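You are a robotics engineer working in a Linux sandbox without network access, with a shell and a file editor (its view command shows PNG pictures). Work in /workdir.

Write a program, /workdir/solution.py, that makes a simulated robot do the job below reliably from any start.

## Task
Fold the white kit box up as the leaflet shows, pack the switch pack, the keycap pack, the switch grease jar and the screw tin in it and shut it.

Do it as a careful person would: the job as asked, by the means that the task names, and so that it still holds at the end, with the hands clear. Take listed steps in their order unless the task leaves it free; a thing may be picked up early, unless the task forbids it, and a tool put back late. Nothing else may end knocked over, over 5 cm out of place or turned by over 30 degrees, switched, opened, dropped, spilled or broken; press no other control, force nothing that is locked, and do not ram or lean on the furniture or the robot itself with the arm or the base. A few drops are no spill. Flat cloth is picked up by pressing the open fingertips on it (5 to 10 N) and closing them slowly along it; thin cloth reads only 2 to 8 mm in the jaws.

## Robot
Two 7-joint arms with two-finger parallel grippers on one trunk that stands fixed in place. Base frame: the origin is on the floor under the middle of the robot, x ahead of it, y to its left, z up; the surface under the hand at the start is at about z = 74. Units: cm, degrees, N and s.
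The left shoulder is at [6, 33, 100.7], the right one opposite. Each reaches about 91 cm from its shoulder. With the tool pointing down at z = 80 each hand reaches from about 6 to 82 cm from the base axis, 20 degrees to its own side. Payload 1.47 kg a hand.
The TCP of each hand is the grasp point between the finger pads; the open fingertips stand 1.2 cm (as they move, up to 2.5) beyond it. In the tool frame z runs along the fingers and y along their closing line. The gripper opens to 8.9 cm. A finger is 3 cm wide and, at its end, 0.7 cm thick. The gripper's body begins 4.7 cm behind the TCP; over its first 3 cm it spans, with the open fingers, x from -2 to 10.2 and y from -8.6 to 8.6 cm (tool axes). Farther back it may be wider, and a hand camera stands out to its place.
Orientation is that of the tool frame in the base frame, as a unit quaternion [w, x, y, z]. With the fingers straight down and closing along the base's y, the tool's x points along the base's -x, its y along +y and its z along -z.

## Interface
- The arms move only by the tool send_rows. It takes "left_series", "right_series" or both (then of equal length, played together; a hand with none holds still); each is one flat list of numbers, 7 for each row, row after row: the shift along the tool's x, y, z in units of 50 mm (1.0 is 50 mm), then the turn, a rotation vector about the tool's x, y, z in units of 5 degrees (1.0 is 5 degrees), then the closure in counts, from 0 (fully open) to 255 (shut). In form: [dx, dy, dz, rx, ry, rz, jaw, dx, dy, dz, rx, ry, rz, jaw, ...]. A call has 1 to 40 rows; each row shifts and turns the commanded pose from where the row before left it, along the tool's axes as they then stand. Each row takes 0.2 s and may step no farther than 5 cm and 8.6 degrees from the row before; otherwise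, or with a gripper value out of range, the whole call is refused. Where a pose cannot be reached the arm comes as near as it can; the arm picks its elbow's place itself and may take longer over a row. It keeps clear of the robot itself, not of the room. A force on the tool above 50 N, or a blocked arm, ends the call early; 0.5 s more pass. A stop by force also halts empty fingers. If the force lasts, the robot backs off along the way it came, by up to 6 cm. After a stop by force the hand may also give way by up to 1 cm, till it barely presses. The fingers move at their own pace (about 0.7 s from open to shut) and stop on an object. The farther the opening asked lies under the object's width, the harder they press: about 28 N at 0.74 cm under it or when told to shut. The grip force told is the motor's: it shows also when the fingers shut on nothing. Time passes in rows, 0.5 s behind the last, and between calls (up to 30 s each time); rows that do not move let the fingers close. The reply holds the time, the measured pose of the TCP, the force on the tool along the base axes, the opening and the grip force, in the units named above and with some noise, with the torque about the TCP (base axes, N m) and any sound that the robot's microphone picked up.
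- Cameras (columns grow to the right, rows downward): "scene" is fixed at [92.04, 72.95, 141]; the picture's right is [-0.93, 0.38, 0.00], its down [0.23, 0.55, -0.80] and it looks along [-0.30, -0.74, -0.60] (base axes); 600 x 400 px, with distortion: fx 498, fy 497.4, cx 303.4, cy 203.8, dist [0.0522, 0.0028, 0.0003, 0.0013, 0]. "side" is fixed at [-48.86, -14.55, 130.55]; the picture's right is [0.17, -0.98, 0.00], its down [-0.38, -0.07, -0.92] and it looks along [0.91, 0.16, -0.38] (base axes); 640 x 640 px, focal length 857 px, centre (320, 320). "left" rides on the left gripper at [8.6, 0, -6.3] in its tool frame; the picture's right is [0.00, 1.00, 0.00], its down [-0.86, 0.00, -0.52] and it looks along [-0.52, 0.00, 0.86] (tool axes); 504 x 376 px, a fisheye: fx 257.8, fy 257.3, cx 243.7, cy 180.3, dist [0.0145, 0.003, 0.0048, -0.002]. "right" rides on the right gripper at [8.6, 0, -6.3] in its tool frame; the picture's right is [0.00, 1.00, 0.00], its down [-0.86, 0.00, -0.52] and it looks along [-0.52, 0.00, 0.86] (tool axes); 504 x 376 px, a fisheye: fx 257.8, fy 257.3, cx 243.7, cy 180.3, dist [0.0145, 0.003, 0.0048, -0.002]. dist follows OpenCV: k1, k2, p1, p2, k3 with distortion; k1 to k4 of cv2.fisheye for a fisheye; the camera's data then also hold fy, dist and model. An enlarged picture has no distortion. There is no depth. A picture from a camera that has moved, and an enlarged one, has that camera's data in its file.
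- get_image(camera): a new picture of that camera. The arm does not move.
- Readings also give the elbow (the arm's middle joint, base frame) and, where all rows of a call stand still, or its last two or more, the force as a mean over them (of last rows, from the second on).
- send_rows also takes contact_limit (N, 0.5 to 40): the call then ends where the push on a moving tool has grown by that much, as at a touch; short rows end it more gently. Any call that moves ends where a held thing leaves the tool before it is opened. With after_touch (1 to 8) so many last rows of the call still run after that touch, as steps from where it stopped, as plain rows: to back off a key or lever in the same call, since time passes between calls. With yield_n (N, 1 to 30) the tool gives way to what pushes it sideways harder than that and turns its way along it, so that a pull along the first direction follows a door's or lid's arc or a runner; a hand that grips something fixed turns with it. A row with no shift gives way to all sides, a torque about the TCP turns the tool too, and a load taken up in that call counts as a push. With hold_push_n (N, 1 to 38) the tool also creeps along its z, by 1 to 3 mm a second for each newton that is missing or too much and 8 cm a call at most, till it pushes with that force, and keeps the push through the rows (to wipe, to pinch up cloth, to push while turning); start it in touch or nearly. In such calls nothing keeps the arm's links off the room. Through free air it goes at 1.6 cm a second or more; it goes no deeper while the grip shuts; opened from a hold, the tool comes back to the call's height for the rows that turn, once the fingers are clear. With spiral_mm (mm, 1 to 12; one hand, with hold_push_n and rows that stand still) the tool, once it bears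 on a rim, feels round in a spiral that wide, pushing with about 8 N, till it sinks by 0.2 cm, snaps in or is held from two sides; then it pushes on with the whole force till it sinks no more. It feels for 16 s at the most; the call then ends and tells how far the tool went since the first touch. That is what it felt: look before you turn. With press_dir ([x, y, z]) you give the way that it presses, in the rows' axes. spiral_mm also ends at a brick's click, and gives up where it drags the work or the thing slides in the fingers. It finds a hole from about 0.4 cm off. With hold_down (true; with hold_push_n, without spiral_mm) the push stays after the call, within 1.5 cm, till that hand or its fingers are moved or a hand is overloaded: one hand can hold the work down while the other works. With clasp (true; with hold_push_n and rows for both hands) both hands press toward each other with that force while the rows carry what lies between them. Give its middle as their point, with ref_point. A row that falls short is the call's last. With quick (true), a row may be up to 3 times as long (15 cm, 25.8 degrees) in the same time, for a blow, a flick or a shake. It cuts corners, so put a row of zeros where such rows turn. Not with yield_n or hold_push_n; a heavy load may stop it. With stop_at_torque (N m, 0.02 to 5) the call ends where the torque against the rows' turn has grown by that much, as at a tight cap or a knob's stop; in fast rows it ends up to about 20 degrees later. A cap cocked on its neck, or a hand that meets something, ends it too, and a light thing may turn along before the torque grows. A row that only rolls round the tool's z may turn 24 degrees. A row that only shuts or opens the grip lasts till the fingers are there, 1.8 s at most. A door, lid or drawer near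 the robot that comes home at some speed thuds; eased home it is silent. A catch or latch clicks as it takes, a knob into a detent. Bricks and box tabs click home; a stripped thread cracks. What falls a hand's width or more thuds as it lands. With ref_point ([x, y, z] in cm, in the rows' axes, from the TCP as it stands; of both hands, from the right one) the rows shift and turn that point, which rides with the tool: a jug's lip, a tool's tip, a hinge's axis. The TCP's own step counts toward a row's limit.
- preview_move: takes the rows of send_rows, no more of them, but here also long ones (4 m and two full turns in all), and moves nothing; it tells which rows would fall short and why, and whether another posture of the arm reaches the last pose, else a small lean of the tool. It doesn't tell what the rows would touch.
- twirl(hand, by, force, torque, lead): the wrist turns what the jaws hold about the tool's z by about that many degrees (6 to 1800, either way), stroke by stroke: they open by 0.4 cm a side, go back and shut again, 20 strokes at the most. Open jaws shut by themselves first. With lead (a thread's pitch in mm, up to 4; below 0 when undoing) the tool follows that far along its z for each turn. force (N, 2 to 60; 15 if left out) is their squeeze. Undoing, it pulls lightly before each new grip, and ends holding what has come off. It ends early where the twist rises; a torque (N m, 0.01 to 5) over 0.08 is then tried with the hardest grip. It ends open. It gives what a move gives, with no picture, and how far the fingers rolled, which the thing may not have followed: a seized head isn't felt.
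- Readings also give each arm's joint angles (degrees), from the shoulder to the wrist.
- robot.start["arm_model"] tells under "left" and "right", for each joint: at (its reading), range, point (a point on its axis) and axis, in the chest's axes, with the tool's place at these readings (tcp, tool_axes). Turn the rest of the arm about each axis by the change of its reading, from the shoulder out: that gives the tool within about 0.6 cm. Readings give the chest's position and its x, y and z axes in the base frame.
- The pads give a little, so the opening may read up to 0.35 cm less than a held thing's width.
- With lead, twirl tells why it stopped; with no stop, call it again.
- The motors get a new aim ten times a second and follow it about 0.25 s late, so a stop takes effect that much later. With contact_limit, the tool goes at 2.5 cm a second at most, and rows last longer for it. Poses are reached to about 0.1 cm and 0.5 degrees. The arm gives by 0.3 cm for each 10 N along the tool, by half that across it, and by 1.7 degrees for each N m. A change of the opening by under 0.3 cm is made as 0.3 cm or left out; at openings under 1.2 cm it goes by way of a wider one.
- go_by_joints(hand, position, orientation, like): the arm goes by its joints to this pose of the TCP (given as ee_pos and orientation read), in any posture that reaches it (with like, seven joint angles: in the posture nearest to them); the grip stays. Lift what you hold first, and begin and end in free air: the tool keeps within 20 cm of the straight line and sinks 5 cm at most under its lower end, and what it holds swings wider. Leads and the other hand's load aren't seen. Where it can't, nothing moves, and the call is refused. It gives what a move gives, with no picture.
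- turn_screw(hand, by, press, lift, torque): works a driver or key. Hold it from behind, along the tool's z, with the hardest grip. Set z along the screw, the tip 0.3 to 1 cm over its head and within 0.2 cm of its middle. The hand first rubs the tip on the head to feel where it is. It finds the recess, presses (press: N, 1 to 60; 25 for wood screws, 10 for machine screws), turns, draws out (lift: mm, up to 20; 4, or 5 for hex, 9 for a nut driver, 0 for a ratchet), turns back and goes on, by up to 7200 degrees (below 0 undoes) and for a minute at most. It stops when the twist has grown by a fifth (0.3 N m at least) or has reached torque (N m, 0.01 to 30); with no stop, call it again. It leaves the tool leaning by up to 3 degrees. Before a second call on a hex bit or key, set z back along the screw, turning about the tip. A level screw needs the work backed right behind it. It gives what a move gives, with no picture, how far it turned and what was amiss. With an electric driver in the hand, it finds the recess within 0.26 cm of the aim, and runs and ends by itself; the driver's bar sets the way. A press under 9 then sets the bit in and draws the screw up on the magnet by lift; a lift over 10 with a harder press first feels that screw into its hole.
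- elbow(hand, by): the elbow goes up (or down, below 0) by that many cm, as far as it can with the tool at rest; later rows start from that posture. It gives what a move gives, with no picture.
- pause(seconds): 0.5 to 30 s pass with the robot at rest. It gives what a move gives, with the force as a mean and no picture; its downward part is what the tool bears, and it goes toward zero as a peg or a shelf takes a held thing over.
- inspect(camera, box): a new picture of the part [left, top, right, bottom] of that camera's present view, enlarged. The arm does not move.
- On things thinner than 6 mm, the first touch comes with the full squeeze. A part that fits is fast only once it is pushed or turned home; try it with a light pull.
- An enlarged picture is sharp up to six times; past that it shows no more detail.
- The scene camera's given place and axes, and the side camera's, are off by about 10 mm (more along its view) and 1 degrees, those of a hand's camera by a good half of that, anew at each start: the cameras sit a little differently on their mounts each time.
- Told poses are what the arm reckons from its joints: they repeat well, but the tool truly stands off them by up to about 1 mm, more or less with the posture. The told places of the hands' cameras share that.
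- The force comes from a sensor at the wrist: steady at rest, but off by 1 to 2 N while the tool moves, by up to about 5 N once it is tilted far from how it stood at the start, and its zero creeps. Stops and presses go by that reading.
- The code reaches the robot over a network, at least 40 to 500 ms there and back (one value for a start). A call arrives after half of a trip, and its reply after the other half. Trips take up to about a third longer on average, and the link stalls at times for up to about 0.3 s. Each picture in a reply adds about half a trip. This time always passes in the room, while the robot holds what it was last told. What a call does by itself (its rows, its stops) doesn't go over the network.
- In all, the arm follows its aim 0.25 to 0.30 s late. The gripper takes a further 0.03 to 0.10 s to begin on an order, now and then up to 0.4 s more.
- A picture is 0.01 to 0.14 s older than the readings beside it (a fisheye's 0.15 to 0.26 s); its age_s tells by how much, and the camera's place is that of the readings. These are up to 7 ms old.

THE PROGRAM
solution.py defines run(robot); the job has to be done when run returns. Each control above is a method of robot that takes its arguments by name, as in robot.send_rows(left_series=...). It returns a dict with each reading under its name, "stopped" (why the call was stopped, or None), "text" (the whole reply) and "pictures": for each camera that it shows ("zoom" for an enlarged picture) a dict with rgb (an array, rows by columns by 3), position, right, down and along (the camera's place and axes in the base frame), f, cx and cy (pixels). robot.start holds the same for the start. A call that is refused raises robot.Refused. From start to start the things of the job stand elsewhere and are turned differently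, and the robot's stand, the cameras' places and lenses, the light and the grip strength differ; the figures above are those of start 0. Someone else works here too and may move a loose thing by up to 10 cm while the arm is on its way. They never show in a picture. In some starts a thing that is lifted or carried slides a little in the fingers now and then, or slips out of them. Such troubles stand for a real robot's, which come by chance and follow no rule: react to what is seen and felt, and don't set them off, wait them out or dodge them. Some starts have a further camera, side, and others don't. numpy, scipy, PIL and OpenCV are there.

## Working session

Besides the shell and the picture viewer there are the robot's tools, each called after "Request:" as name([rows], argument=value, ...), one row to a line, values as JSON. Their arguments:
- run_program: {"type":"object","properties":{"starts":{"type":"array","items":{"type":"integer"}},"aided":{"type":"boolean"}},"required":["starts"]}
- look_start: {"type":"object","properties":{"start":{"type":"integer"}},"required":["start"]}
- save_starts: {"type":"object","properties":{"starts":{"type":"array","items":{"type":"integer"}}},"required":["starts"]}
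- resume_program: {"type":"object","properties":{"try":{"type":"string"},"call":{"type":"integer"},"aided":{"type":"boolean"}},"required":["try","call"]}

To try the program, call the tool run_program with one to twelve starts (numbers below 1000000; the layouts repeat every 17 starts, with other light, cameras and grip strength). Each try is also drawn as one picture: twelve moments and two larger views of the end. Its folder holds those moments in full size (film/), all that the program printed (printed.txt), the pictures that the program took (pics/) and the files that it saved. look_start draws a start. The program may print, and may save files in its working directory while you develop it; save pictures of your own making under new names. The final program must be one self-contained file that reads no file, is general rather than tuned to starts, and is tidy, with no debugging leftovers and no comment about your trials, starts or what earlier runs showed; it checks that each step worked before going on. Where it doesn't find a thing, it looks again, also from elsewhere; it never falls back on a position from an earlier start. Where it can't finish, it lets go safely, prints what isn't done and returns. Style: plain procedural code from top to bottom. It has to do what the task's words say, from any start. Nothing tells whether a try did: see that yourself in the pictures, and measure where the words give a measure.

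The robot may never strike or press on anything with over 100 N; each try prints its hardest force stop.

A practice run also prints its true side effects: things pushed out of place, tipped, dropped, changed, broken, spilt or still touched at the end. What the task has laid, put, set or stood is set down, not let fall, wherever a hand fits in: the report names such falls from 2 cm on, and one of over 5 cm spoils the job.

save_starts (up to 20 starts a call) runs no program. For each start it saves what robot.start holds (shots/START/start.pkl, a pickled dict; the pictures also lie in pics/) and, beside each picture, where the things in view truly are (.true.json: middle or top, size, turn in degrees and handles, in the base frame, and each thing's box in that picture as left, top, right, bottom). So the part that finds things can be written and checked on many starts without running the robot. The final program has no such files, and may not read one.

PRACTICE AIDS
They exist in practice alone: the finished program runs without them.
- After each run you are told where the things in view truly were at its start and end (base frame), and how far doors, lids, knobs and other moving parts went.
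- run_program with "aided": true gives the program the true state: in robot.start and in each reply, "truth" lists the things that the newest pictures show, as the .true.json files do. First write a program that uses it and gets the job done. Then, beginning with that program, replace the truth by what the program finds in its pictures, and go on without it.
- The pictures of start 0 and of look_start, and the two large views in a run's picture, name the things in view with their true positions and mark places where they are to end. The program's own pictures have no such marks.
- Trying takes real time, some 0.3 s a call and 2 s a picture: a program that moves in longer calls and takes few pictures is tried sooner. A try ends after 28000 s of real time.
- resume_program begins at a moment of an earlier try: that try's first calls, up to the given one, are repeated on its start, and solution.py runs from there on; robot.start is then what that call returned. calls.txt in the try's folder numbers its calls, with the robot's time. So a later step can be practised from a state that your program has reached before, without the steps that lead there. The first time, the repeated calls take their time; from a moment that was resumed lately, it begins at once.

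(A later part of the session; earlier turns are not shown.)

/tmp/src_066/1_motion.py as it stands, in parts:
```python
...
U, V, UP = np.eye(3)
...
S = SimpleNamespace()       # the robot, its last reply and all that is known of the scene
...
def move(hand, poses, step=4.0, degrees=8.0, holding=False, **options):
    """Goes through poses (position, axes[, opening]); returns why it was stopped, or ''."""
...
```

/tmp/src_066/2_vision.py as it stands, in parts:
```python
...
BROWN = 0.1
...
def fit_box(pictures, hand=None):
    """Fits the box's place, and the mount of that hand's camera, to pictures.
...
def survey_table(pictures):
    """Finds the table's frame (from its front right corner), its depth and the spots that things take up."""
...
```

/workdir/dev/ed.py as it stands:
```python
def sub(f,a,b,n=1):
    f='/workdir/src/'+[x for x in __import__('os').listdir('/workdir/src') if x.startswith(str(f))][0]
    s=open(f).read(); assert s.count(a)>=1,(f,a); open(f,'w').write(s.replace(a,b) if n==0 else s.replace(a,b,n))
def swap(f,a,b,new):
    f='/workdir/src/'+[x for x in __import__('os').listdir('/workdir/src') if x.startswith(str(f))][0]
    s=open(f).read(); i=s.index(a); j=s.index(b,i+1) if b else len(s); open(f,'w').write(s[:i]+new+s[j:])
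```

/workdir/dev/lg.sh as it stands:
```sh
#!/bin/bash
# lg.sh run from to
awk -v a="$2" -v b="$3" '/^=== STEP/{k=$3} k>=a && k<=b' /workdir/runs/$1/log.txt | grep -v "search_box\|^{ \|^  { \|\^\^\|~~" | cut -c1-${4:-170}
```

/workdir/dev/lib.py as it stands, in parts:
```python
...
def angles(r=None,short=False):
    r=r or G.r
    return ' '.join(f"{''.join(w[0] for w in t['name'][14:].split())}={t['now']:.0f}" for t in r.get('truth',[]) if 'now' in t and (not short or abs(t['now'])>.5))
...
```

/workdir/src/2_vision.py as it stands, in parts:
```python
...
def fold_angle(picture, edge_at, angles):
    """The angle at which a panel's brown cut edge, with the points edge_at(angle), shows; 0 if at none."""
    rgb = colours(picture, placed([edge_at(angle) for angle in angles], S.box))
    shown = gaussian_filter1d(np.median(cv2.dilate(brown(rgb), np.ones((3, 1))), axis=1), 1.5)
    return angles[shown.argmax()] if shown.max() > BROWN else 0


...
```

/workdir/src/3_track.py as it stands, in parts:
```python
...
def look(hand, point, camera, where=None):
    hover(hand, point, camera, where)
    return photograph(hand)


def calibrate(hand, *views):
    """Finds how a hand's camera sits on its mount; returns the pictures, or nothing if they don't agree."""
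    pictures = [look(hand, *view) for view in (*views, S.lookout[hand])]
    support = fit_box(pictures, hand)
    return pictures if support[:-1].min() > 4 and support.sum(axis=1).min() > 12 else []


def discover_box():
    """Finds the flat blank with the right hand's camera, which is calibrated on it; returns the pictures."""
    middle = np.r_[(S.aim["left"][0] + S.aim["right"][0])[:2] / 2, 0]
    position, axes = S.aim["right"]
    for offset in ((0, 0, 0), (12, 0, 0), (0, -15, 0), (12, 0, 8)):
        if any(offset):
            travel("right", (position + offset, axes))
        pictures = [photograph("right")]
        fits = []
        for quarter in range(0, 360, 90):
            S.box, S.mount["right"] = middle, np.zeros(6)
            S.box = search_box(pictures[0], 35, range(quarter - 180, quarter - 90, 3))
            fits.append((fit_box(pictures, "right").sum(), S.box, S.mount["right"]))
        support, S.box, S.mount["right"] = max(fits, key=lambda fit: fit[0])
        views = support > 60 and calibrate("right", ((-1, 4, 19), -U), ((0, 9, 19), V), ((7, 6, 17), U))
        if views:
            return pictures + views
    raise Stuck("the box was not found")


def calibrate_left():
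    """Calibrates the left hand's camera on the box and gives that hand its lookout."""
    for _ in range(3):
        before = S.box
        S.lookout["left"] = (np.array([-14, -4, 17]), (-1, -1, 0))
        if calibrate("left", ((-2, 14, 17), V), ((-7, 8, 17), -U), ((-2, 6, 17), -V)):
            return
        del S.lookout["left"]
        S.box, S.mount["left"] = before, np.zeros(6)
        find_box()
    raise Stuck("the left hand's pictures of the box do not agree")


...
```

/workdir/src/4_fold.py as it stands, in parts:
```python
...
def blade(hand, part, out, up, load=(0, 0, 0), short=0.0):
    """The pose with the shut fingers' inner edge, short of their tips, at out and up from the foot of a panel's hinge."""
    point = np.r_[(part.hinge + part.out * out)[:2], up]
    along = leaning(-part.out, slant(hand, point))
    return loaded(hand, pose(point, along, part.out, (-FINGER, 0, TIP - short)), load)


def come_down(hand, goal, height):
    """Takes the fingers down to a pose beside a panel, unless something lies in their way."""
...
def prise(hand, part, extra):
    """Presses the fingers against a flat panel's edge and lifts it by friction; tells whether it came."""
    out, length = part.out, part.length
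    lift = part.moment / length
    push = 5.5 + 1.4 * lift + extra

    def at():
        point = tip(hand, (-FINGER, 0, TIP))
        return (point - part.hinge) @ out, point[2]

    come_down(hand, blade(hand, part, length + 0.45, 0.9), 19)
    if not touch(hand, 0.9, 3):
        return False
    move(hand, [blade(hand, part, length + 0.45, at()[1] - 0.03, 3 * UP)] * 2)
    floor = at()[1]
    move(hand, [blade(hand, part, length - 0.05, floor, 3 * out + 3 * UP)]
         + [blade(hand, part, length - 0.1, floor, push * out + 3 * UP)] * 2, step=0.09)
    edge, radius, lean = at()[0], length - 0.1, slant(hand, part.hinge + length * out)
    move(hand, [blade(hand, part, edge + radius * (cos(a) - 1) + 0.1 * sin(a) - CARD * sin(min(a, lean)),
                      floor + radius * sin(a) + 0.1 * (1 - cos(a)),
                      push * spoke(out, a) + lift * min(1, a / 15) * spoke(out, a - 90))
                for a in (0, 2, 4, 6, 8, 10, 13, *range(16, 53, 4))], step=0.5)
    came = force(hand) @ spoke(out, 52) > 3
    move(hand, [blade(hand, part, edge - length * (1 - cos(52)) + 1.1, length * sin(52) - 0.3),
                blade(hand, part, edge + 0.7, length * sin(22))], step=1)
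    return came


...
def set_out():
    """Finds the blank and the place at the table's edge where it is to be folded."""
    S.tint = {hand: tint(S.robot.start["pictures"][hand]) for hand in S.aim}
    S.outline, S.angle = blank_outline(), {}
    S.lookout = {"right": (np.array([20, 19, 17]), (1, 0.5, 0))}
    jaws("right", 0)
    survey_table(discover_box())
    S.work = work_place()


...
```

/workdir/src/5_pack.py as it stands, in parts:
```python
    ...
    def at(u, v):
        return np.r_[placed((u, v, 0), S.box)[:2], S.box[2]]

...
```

```bash
cd /workdir; for s in 19 46 50; do echo == $s; dev/lg.sh 069_start$s 7 7 190 | grep "grip\|spot\|set_down\|} pack\|>>" ; done
```

```text
== 19
    spot 394 switch pack [71.47  8.55 65.7 ] e [-0.03 -0.05] yaw -0 [71.5, 8.6, 74.9] 0
    grip namespace(camera=array([-1.,  0.,  0.]), lean=0, width=np.float64(3.6), direct=np.True_)
    spot 399 switch pack [71.54  8.6  66.04] e [ 0.04 -0.  ] yaw 0 [71.5, 8.6, 74.9] 0
    grip namespace(camera=array([-1.,  0.,  0.]), lean=0, width=np.float64(3.6), direct=np.True_)
    { set_down  call 406 t 840.0
    } set_down  -> True call 410 t 849.8 bw=33 fw=90 iw=98 lbe=88 lfe=90 llw=91 ls=89 lf~77 rbe~90 rfe~90 rlw=84 rs~89 wt=81
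} pack switch pack -> [[-0.08 -0.07 -0.05 ... -0.16 -0.17 -0.17]
    spot 419 keycap pack [82.13  7.6  66.5 ] e [-0.07  0.  ] yaw -0 [82.2, 7.6, 74.8] 0
    grip namespace(camera=array([-0., -1.,  0.]), lean=25, width=np.float64(6.2), direct=False)
    spot 423 keycap pack [82.14  7.63 66.61] e [-0.06  0.03] yaw -0 [82.2, 7.6, 74.8] 0
    grip namespace(camera=array([-0., -1.,  0.]), lean=25, width=np.float64(6.2), direct=False)
  } free_spot  -> [ 68.85  10.14 -19.99] call 427 t 875.6 bw=33 fw~90 iw~98 lbe=88 lfe~90 llw=91 ls=89 lf=77 rbe=90 rfe~90 rlw=84 rs=89 wt~81
  } set_down 0 -> True call 431 t 885.8 bw=33 fw~90 iw~98 lbe=88 lfe=90 llw=91 ls=89 lf=77 rbe=90 rfe~90 rlw=84 rs=89 wt~81
    spot 435 keycap pack [68.6  10.07 69.23] e [-0.1  -0.03] yaw -1 [68.7, 10.1, 74.8] 0
    grip namespace(camera=array([-0., -1.,  0.]), lean=0, width=np.float64(6.2), direct=np.True_)
    spot 440 keycap pack [68.6  10.05 69.15] e [-0.1  -0.05] yaw -1 [68.7, 10.1, 74.8] 0
    grip namespace(camera=array([-0., -1.,  0.]), lean=0, width=np.float64(6.2), direct=np.True_)
    { set_down  call 447 t 911.0
    } set_down  -> True call 451 t 921.6 bw=33 fw=90 iw=98 lbe=88 lfe=90 llw~91 ls=89 lf~77 rbe=90 rfe=90 rlw~84 rs=89 wt=81
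} pack keycap pack -> [[-0.12 -0.12 -0.12 ... -0.22 -0.24 -0.24]
    spot 459 switch grease jar [74.34  0.77 63.43] e [-0.06 -0.03] yaw -41 [74.4, 0.8, 75.0] 0
    grip namespace(camera=array([-0.17, -0.98,  0.  ]), lean=15, width=np.float64(3.2), direct=False)
    spot 464 switch grease jar [ 74.4   0.8 180. ] e [0. 0.] yaw 76 [74.4, 0.8, 75.0] 0
    grip namespace(camera=array([-0.87,  0.5 ,  0.  ]), lean=15, width=np.float64(3.2), direct=False)
  } free_spot  -> [ 67.48   9.15 -21.21] call 468 t 948.6 bw=33 fw~90 iw~98 lbe=88 lfe~90 llw=91 ls=89 lf=77 rbe=90 rfe~90 rlw=84 rs=89 wt~81
  } set_down 0 -> True call 472 t 958.5 bw=33 fw~90 iw~98 lbe=88 lfe=90 llw=91 ls=89 lf=77 rbe=90 rfe~90 rlw=84 rs=89 wt~81
    spot 476 switch grease jar [67.43  9.14 90.  ] e [ 0.03 -0.06] yaw -23 [67.4, 9.2, 75.0] 0
    grip namespace(camera=array([-0.5 , -0.87,  0.  ]), lean=0, width=np.float64(3.2), direct=True)
    spot 481 switch grease jar [67.33  9.13  0.  ] e [-0.07 -0.07] yaw 67 [67.4, 9.2, 75.0] 0
    grip namespace(camera=array([ 0.87, -0.5 ,  0.  ]), lean=0, width=np.float64(3.2), direct=True)
    spot 490 switch grease jar [74.08  8.7  90.  ] e [-0.02 -0.  ] yaw -26 [74.1, 8.7, 75.0] 0
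    grip namespace(camera=array([-0.5 , -0.87,  0.  ]), lean=10, width=np.float64(3.2), direct=False)
    spot 494 switch grease jar [74.08  8.69 90.  ] e [-0.02 -0.01] yaw -26 [74.1, 8.7, 75.0] 0
    grip namespace(camera=array([-0.34, -0.94,  0.  ]), lean=10, width=np.float64(3.2), direct=False)
  } free_spot  -> [ 65.71   2.49 -27.08] call 498 t 998.0 bw=33 fw~90 iw~98 lbe=88 lfe~90 llw=91 ls=89 lf=77 rbe=90 rfe~90 rlw=84 rs=89 wt~81
  } set_down 0 -> True call 502 t 1008.0 bw=33 fw~90 iw~98 lbe=88 lfe=90 llw=91 ls=89 lf=77 rbe=90 rfe~90 rlw=84 rs~89 wt=81
    spot 505 switch grease jar [65.69  2.4  45.  ] e [-0.01  0.  ] yaw -64 [65.7, 2.4, 75.0] 0
    grip namespace(camera=array([ 0.17, -0.98,  0.  ]), lean=0, width=np.float64(3.2), direct=True)
    spot 509 switch grease jar [65.65  2.35 45.  ] e [-0.05 -0.05] yaw -64 [65.7, 2.4, 75.0] 0
    grip namespace(camera=array([ 0.17, -0.98,  0.  ]), lean=0, width=np.float64(3.2), direct=True)
    { set_down  call 516 t 1028.3
    } set_down  -> True call 520 t 1038.6 bw=33 fw=90 iw=98 lbe=88 lfe=90 llw~91 ls~89 lf~77 rbe=90 rfe=90 rlw=84 rs=89 wt=81
} pack switch grease jar -> [[-0.13 -0.11 -0.09 ... -0.16 -0.19 -0.21]
    spot 530 screw tin [76.62 17.32 90.  ] e [ 0.02 -0.18] yaw -49 [76.6, 17.5, 74.8] 0
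    grip namespace(camera=array([-0.94, -0.34,  0.  ]), lean=10, width=np.float64(3.8), direct=False)
    spot 534 screw tin [76.6  17.47 90.  ] e [-0.   -0.03] yaw -49 [76.6, 17.5, 74.8] 0
    grip namespace(camera=array([-0.64, -0.77,  0.  ]), lean=10, width=np.float64(3.8), direct=False)
    spot 537 screw tin [ 76.6   17.48 180.  ] e [ 0.   -0.02] yaw 41 [76.6, 17.5, 74.8] 0
    grip namespace(camera=array([-0.87,  0.5 ,  0.  ]), lean=10, width=np.float64(3.8), direct=False)
  } free_spot  -> [ 69.01  10.29 -19.83] call 541 t 1069.4 bw=33 fw~90 iw~98 lbe~88 lfe~90 llw=91 ls=89 lf=77 rbe=90 rfe=90 rlw=84 rs=89 wt~81
  } set_down 0 -> True call 545 t 1079.3 bw=33 fw~90 iw~98 lbe=88 lfe=90 llw=91 ls=89 lf=77 rbe=90 rfe~90 rlw=84 rs=89 wt~81
    spot 548 screw tin [ 69.02  10.2  180.  ] e [ 0.02 -0.  ] yaw 31 [69.0, 10.2, 74.8] 0
    grip namespace(camera=array([-0.87,  0.5 ,  0.  ]), lean=0, width=np.float64(3.8), direct=True)
    spot 552 screw tin [69.  10.2 45. ] e [ 0. -0.] yaw 76 [69.0, 10.2, 74.8] 0
    grip namespace(camera=array([ 0.34, -0.94,  0.  ]), lean=0, width=np.float64(3.8), direct=True)
    { set_down  call 559 t 1100.3
    } set_down  -> True call 563 t 1110.7 bw=33 fw=90 iw=98 lbe=88 lfe~90 llw~91 ls~89 lf~77 rbe=90 rfe=90 rlw=84 rs=89 wt=81
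} pack screw tin -> [[-0.13 -0.12 -0.11 ... -0.16 -0.17 -0.17]
== 46
    spot 407 switch pack [75.73 23.31 82.15] e [-0.07 -0.19] yaw -1 [75.8, 23.5, 74.9] 0
    grip namespace(camera=array([-0.98, -0.17,  0.  ]), lean=10, width=np.float64(4.120944533000791), direct=False)
    spot 411 switch pack [75.75 23.47 82.23] e [-0.05 -0.03] yaw -1 [75.8, 23.5, 74.9] 0
    grip namespace(camera=array([-0.98, -0.17,  0.  ]), lean=10, width=np.float64(4.120944533000791), direct=False)
  } free_spot  -> [ 65.5   21.07 -11.34] call 415 t 773.4 bw=34 fw~89 iw~97 lbe~88 lfe~90 llw~90 ls~89 lf=75 rbe=99 rfe~90 rlw=85 rs=89 wt~82
  } set_down 0 -> True call 419 t 784.4 bw=34 fw~89 iw~97 lbe=88 lfe=90 llw=90 ls=89 lf=75 rbe=99 rfe~90 rlw=85 rs=89 wt~82
    spot 423 switch pack [ 65.49  20.83 168.27] e [-0.01 -0.07] yaw -1 [65.5, 20.9, 74.9] 0
    grip namespace(camera=array([-1.,  0.,  0.]), lean=0, width=np.float64(3.6), direct=np.True_)
    spot 428 switch pack [ 65.39  20.83 168.69] e [-0.11 -0.07] yaw -0 [65.5, 20.9, 74.9] 0
    grip namespace(camera=array([-1.,  0.,  0.]), lean=0, width=np.float64(3.6), direct=np.True_)
    { set_down  call 435 t 805.6
    } set_down  -> True call 439 t 814.4 bw=34 fw=89 iw=97 lbe=88 lfe=90 llw=90 ls=89 lf~75 rbe~99 rfe~90 rlw=85 rs~89 wt=82
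} pack switch pack -> [[ 0.05  0.06  0.07 ... -0.11 -0.12 -0.13]
    spot 448 keycap pack [ 70.19   4.88 159.62] e [-0.11 -0.12] yaw -0 [70.3, 5.0, 74.8] 0
    grip namespace(camera=array([0., 1., 0.]), lean=0, width=np.float64(6.2), direct=np.True_)
    spot 452 keycap pack [ 70.3    4.91 160.02] e [ 0.   -0.09] yaw 0 [70.3, 5.0, 74.8] 0
    grip namespace(camera=array([0., 1., 0.]), lean=0, width=np.float64(6.2), direct=np.True_)
    { set_down  call 459 t 844.4
    } set_down  -> True call 463 t 853.8 bw=34 fw=89 iw=97 lbe=88 lfe=90 llw~90 ls=89 lf~75 rbe=99 rfe=90 rlw~85 rs=89 wt=82
} pack keycap pack -> [[-0.08 -0.08 -0.06 ... -0.14 -0.15 -0.16]
    spot 471 switch grease jar [66.48 11.81 45.  ] e [-0.02  0.01] yaw -49 [66.5, 11.8, 75.0] 0
    grip namespace(camera=array([ 0.17, -0.98,  0.  ]), lean=0, width=np.float64(3.2), direct=True)
    spot 475 switch grease jar [66.37 11.83 90.  ] e [-0.13  0.03] yaw -4 [66.5, 11.8, 75.0] 0
    grip namespace(camera=array([-0.5 , -0.87,  0.  ]), lean=0, width=np.float64(3.2), direct=True)
    spot 483 switch grease jar [72.58  8.83 90.  ] e [-0.12  0.03] yaw 0 [72.7, 8.8, 75.0] 0
    grip namespace(camera=array([-0.5 , -0.87,  0.  ]), lean=10, width=np.float64(3.2), direct=False)
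    spot 486 switch grease jar [72.67  8.77 45.  ] e [-0.03 -0.03] yaw -45 [72.7, 8.8, 75.0] 0
    grip namespace(camera=array([ 0.34, -0.94,  0.  ]), lean=10, width=np.float64(3.2), direct=False)
  } free_spot  -> [ 64.8    1.57 -28.12] call 490 t 891.2 bw=34 fw~89 iw~97 lbe=88 lfe~90 llw=90 ls=89 lf=75 rbe=99 rfe~90 rlw=85 rs=89 wt~82
  } set_down 0 -> True call 494 t 900.2 bw=34 fw~89 iw~97 lbe=88 lfe=90 llw=90 ls=89 lf=75 rbe=99 rfe~90 rlw=85 rs=89 wt~82
    spot 497 switch grease jar [64.71  1.57 90.  ] e [-0.09  0.07] yaw 4 [64.8, 1.5, 75.0] 0
    grip namespace(camera=array([-0.64, -0.77,  0.  ]), lean=0, width=np.float64(3.2), direct=True)
    spot 502 switch grease jar [64.78  1.46 90.  ] e [-0.02 -0.04] yaw 4 [64.8, 1.5, 75.0] 0
    grip namespace(camera=array([-0.5 , -0.87,  0.  ]), lean=0, width=np.float64(3.2), direct=True)
    { set_down  call 509 t 918.8
    } set_down  -> True call 513 t 928.2 bw=34 fw=89 iw=97 lbe=88 lfe=90 llw~90 ls~89 lf~75 rbe=99 rfe=90 rlw=85 rs=89 wt=82
} pack switch grease jar -> [[-0.08 -0.08 -0.07 ... -0.11 -0.13 -0.13]
    spot 523 screw tin [ 58.05  10.2  180.  ] e [ 0.05 -0.  ] yaw -34 [58.0, 10.2, 74.8] 0
    grip namespace(camera=array([-0.87,  0.5 ,  0.  ]), lean=0, width=np.float64(3.8), direct=True)
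    spot 528 screw tin [57.99 10.24  0.  ] e [-0.01  0.04] yaw -34 [58.0, 10.2, 74.8] 0
    grip namespace(camera=array([ 0.87, -0.5 ,  0.  ]), lean=0, width=np.float64(3.8), direct=True)
    { set_down  call 535 t 953.6
    } set_down  -> True call 539 t 963.1 bw=34 fw=89 iw=97 lbe=88 lfe~90 llw~90 ls~89 lf~75 rbe=99 rfe=90 rlw=85 rs=89 wt=82
} pack screw tin -> [[-0.1  -0.09 -0.07 ... -0.14 -0.14 -0.15]
== 50
    spot 380 switch pack [65.55 14.84 32.47] e [-0.15  0.04] yaw -1 [65.7, 14.8, 74.9] 0
    grip namespace(camera=array([-0., -1.,  0.]), lean=0, width=np.float64(6.6), direct=np.False_)
    spot 384 switch pack [65.58 14.83 32.91] e [-0.12  0.03] yaw -0 [65.7, 14.8, 74.9] 0
    grip namespace(camera=array([1., 0., 0.]), lean=0, width=np.float64(3.6), direct=np.True_)
    spot 388 switch pack [65.61 14.8  32.01] e [-0.09  0.  ] yaw -1 [65.7, 14.8, 74.9] 0
    grip namespace(camera=array([1., 0., 0.]), lean=0, width=np.float64(3.6), direct=np.True_)
    { set_down  call 395 t 829.2
    } set_down  -> True call 399 t 839.3 bw=33 fw=90 iw=98 lbe=91 lfe=90 llw=90 ls=89 lf~74 rbe~91 rfe~90 rlw=85 rs~89 wt=81
} pack switch pack -> [[-0.06 -0.05 -0.04 ... -0.28 -0.29 -0.29]
    spot 408 keycap pack [ 68.46  25.27 104.53] e [-0.04 -0.03] yaw -0 [68.5, 25.3, 74.8] 0
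    grip namespace(camera=array([-1.,  0.,  0.]), lean=0, width=np.float64(4.2), direct=np.False_)
    spot 413 keycap pack [ 68.43  25.35 104.62] e [-0.07  0.05] yaw -0 [68.5, 25.3, 74.8] 0
    grip namespace(camera=array([-1.,  0.,  0.]), lean=0, width=np.float64(4.2), direct=np.False_)
  } free_spot  -> [ 67.68  13.1  -17.88] call 417 t 866.4 bw=33 fw~90 iw~98 lbe~91 lfe~90 llw=90 ls=89 lf=74 rbe=91 rfe=90 rlw=85 rs=89 wt~81
  } set_down 0 -> True call 421 t 877.5 bw=33 fw~90 iw~98 lbe=91 lfe~90 llw=90 ls=89 lf=74 rbe=91 rfe~90 rlw=85 rs=89 wt~81
    spot 425 keycap pack [ 67.72  13.06 161.57] e [-0.08 -0.04] yaw -0 [67.8, 13.1, 74.8] 0
    grip namespace(camera=array([0., 1., 0.]), lean=0, width=np.float64(6.2), direct=np.True_)
    spot 430 keycap pack [ 67.65  13.14 161.94] e [-0.15  0.04] yaw -0 [67.8, 13.1, 74.8] 0
    grip namespace(camera=array([0., 1., 0.]), lean=0, width=np.float64(6.2), direct=np.True_)
    spot 439 keycap pack [ 67.65  21.11 163.69] e [-0.05  0.01] yaw -0 [67.7, 21.1, 74.8] 0
    grip namespace(camera=array([0., 1., 0.]), lean=0, width=np.float64(6.2), direct=np.True_)
    spot 443 keycap pack [ 67.61  21.17 163.74] e [-0.09  0.07] yaw -0 [67.7, 21.1, 74.8] 0
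    grip namespace(camera=array([0., 1., 0.]), lean=0, width=np.float64(6.2), direct=np.True_)
    { set_down  call 450 t 931.0
    } set_down  -> True call 454 t 941.5 bw=33 fw=90 iw=98 lbe=91 lfe=90 llw~90 ls=89 lf~74 rbe=91 rfe=90 rlw~85 rs=89 wt=81
} pack keycap pack -> [[-0.15 -0.14 -0.14 ... -0.29 -0.3  -0.31]
    spot 466 switch grease jar [74.52 28.76 90.  ] e [-0.08 -0.04] yaw 57 [74.6, 28.8, 75.0] 0
    grip namespace(camera=array([-1.,  0.,  0.]), lean=0, width=np.float64(3.2), direct=True)
    spot 470 switch grease jar [74.52 28.84 90.  ] e [-0.08  0.04] yaw 57 [74.6, 28.8, 75.0] 0
    grip namespace(camera=array([-0.87, -0.5 ,  0.  ]), lean=0, width=np.float64(3.2), direct=True)
    spot 473 switch grease jar [74.52 28.88 45.  ] e [-0.08  0.08] yaw 12 [74.6, 28.8, 75.0] 0
    grip namespace(camera=array([ 0.17, -0.98,  0.  ]), lean=0, width=np.float64(3.2), direct=True)
    spot 477 switch grease jar [74.51 28.87 45.  ] e [-0.09  0.07] yaw 12 [74.6, 28.8, 75.0] 0
    grip namespace(camera=array([ 0.5 , -0.87,  0.  ]), lean=0, width=np.float64(3.2), direct=True)
    spot 480 switch grease jar [ 74.54  28.88 135.  ] e [-0.06  0.08] yaw -78 [74.6, 28.8, 75.0] 0
    spot 483 switch grease jar [74.52 28.75 90.  ] e [-0.08 -0.05] yaw 57 [74.6, 28.8, 75.0] 0
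    grip namespace(camera=array([-1.,  0.,  0.]), lean=0, width=np.float64(3.2), direct=True)
    spot 486 switch grease jar [74.53 28.88 90.  ] e [-0.07  0.08] yaw 57 [74.6, 28.8, 75.0] 0
    grip namespace(camera=array([-0.87, -0.5 ,  0.  ]), lean=0, width=np.float64(3.2), direct=True)
    spot 489 switch grease jar [ 74.63  28.81 180.  ] e [0.03 0.01] yaw -33 [74.6, 28.8, 75.0] 0
    grip namespace(camera=array([-0.87,  0.5 ,  0.  ]), lean=0, width=np.float64(3.2), direct=True)
    spot 492 switch grease jar [74.5  28.81 90.  ] e [-0.1   0.01] yaw 57 [74.6, 28.8, 75.0] 0
    grip namespace(camera=array([-0.34, -0.94,  0.  ]), lean=0, width=np.float64(3.2), direct=True)
    { set_down  call 499 t 1012.5
    } set_down  -> True call 503 t 1022.8 bw=33 fw=90 iw=98 lbe=91 lfe=90 llw~90 ls~89 lf~74 rbe=91 rfe=90 rlw=85 rs=89 wt=81
} pack switch grease jar -> [[-0.04 -0.03 -0.03 ... -0.27 -0.28 -0.28]
    spot 513 screw tin [ 58.53  21.77 180.  ] e [-0.07 -0.03] yaw -10 [58.6, 21.8, 74.8] 0
    grip namespace(camera=array([-0.77,  0.64,  0.  ]), lean=0, width=np.float64(3.8), direct=True)
    spot 518 screw tin [ 58.53  21.85 180.  ] e [-0.07  0.05] yaw -10 [58.6, 21.8, 74.8] 0
    grip namespace(camera=array([-0.87,  0.5 ,  0.  ]), lean=0, width=np.float64(3.8), direct=True)
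    { set_down  call 525 t 1054.1
    } set_down  -> True call 529 t 1064.7 bw=33 fw=90 iw=98 lbe=91 lfe~90 llw~90 ls~89 lf~74 rbe=91 rfe=90 rlw=85 rs=89 wt=81
} pack screw tin -> [[-0.16 -0.16 -0.14 ... -0.22 -0.22 -0.22]
```

```bash
cd /workdir; cp -r src /tmp/src_069; cat > /tmp/e.py <<'E'
exec(open('dev/ed.py').read())
# brown edge test
sub(2,"    return angles[shown.argmax()] if shown.max() > BROWN else 0","    return angles[shown.argmax()] if shown.max() > max(0.055, np.percentile(shown, 70) + 0.07) else 0")
# calibration
swap(3,'def calibrate(hand','def discover_box','''def calibrate(hand, pictures, *views):
    """Finds how a hand's camera sits on its mount from these pictures and further views.

    Returns all the pictures, or nothing if they don't agree.
    """
    pictures = pictures + [look(hand, *view) for view in views]
    support = fit_box(pictures, hand)
    return pictures if support[:3].min() > 4 and support.sum(axis=1).min() > 12 else []


''')
sub(3,'''is calibrated on it; returns the pictures."""''','''is calibrated on it, and surveys the table."""''')
sub(3,'''        views = support > 60 and calibrate("right", ((-1, 4, 19), -U), ((0, 9, 19), V), ((7, 6, 17), U))
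        if views:
            return pictures + views
''','''        views = support > 60 and calibrate("right", [], ((-1, 4, 19), -U), ((0, 9, 19), V), ((7, 6, 17), U))
        if views:
            survey_table(pictures + views)
            views = calibrate("right", views, S.lookout["right"])
        if views:
            survey_table(pictures + views)
            return
''')
sub(3,'''calibrate("left", ((-2, 14, 17), V), ((-7, 8, 17), -U), ((-2, 6, 17), -V))''','''calibrate("left", [], ((-2, 14, 17), V), ((-7, 8, 17), -U), ((-2, 6, 17), -V), S.lookout["left"])''')
sub(4,"    survey_table(discover_box())","    discover_box()")
# clearance when coming down beside a flat panel
sub(4,"    come_down(hand, blade(hand, part, length + 0.45, 0.9), 19)","    come_down(hand, blade(hand, part, length + 0.7, 0.9), 19)")
sub(4,"    move(hand, [blade(hand, part, length + 0.45, at()[1] - 0.03, 3 * UP)] * 2)","    move(hand, [blade(hand, part, length + 0.7, at()[1] - 0.03, 3 * UP)] * 2)")
E
python3 /tmp/e.py; grep -n "BROWN" src/*
```

```text
src/2_vision.py:5:BROWN = 0.1
src/2_vision.py:82:    lines = cv2.dilate(np.float32(brown(cv2.blur(picture["rgb"], (3, 3))) > BROWN), np.ones((5, 5)))
src/2_vision.py:115:    good = np.where(cut, (signal[index, step] > np.maximum(BROWN, 0.06 + brown(inside))) & (inside[:, 0] > 45),
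```

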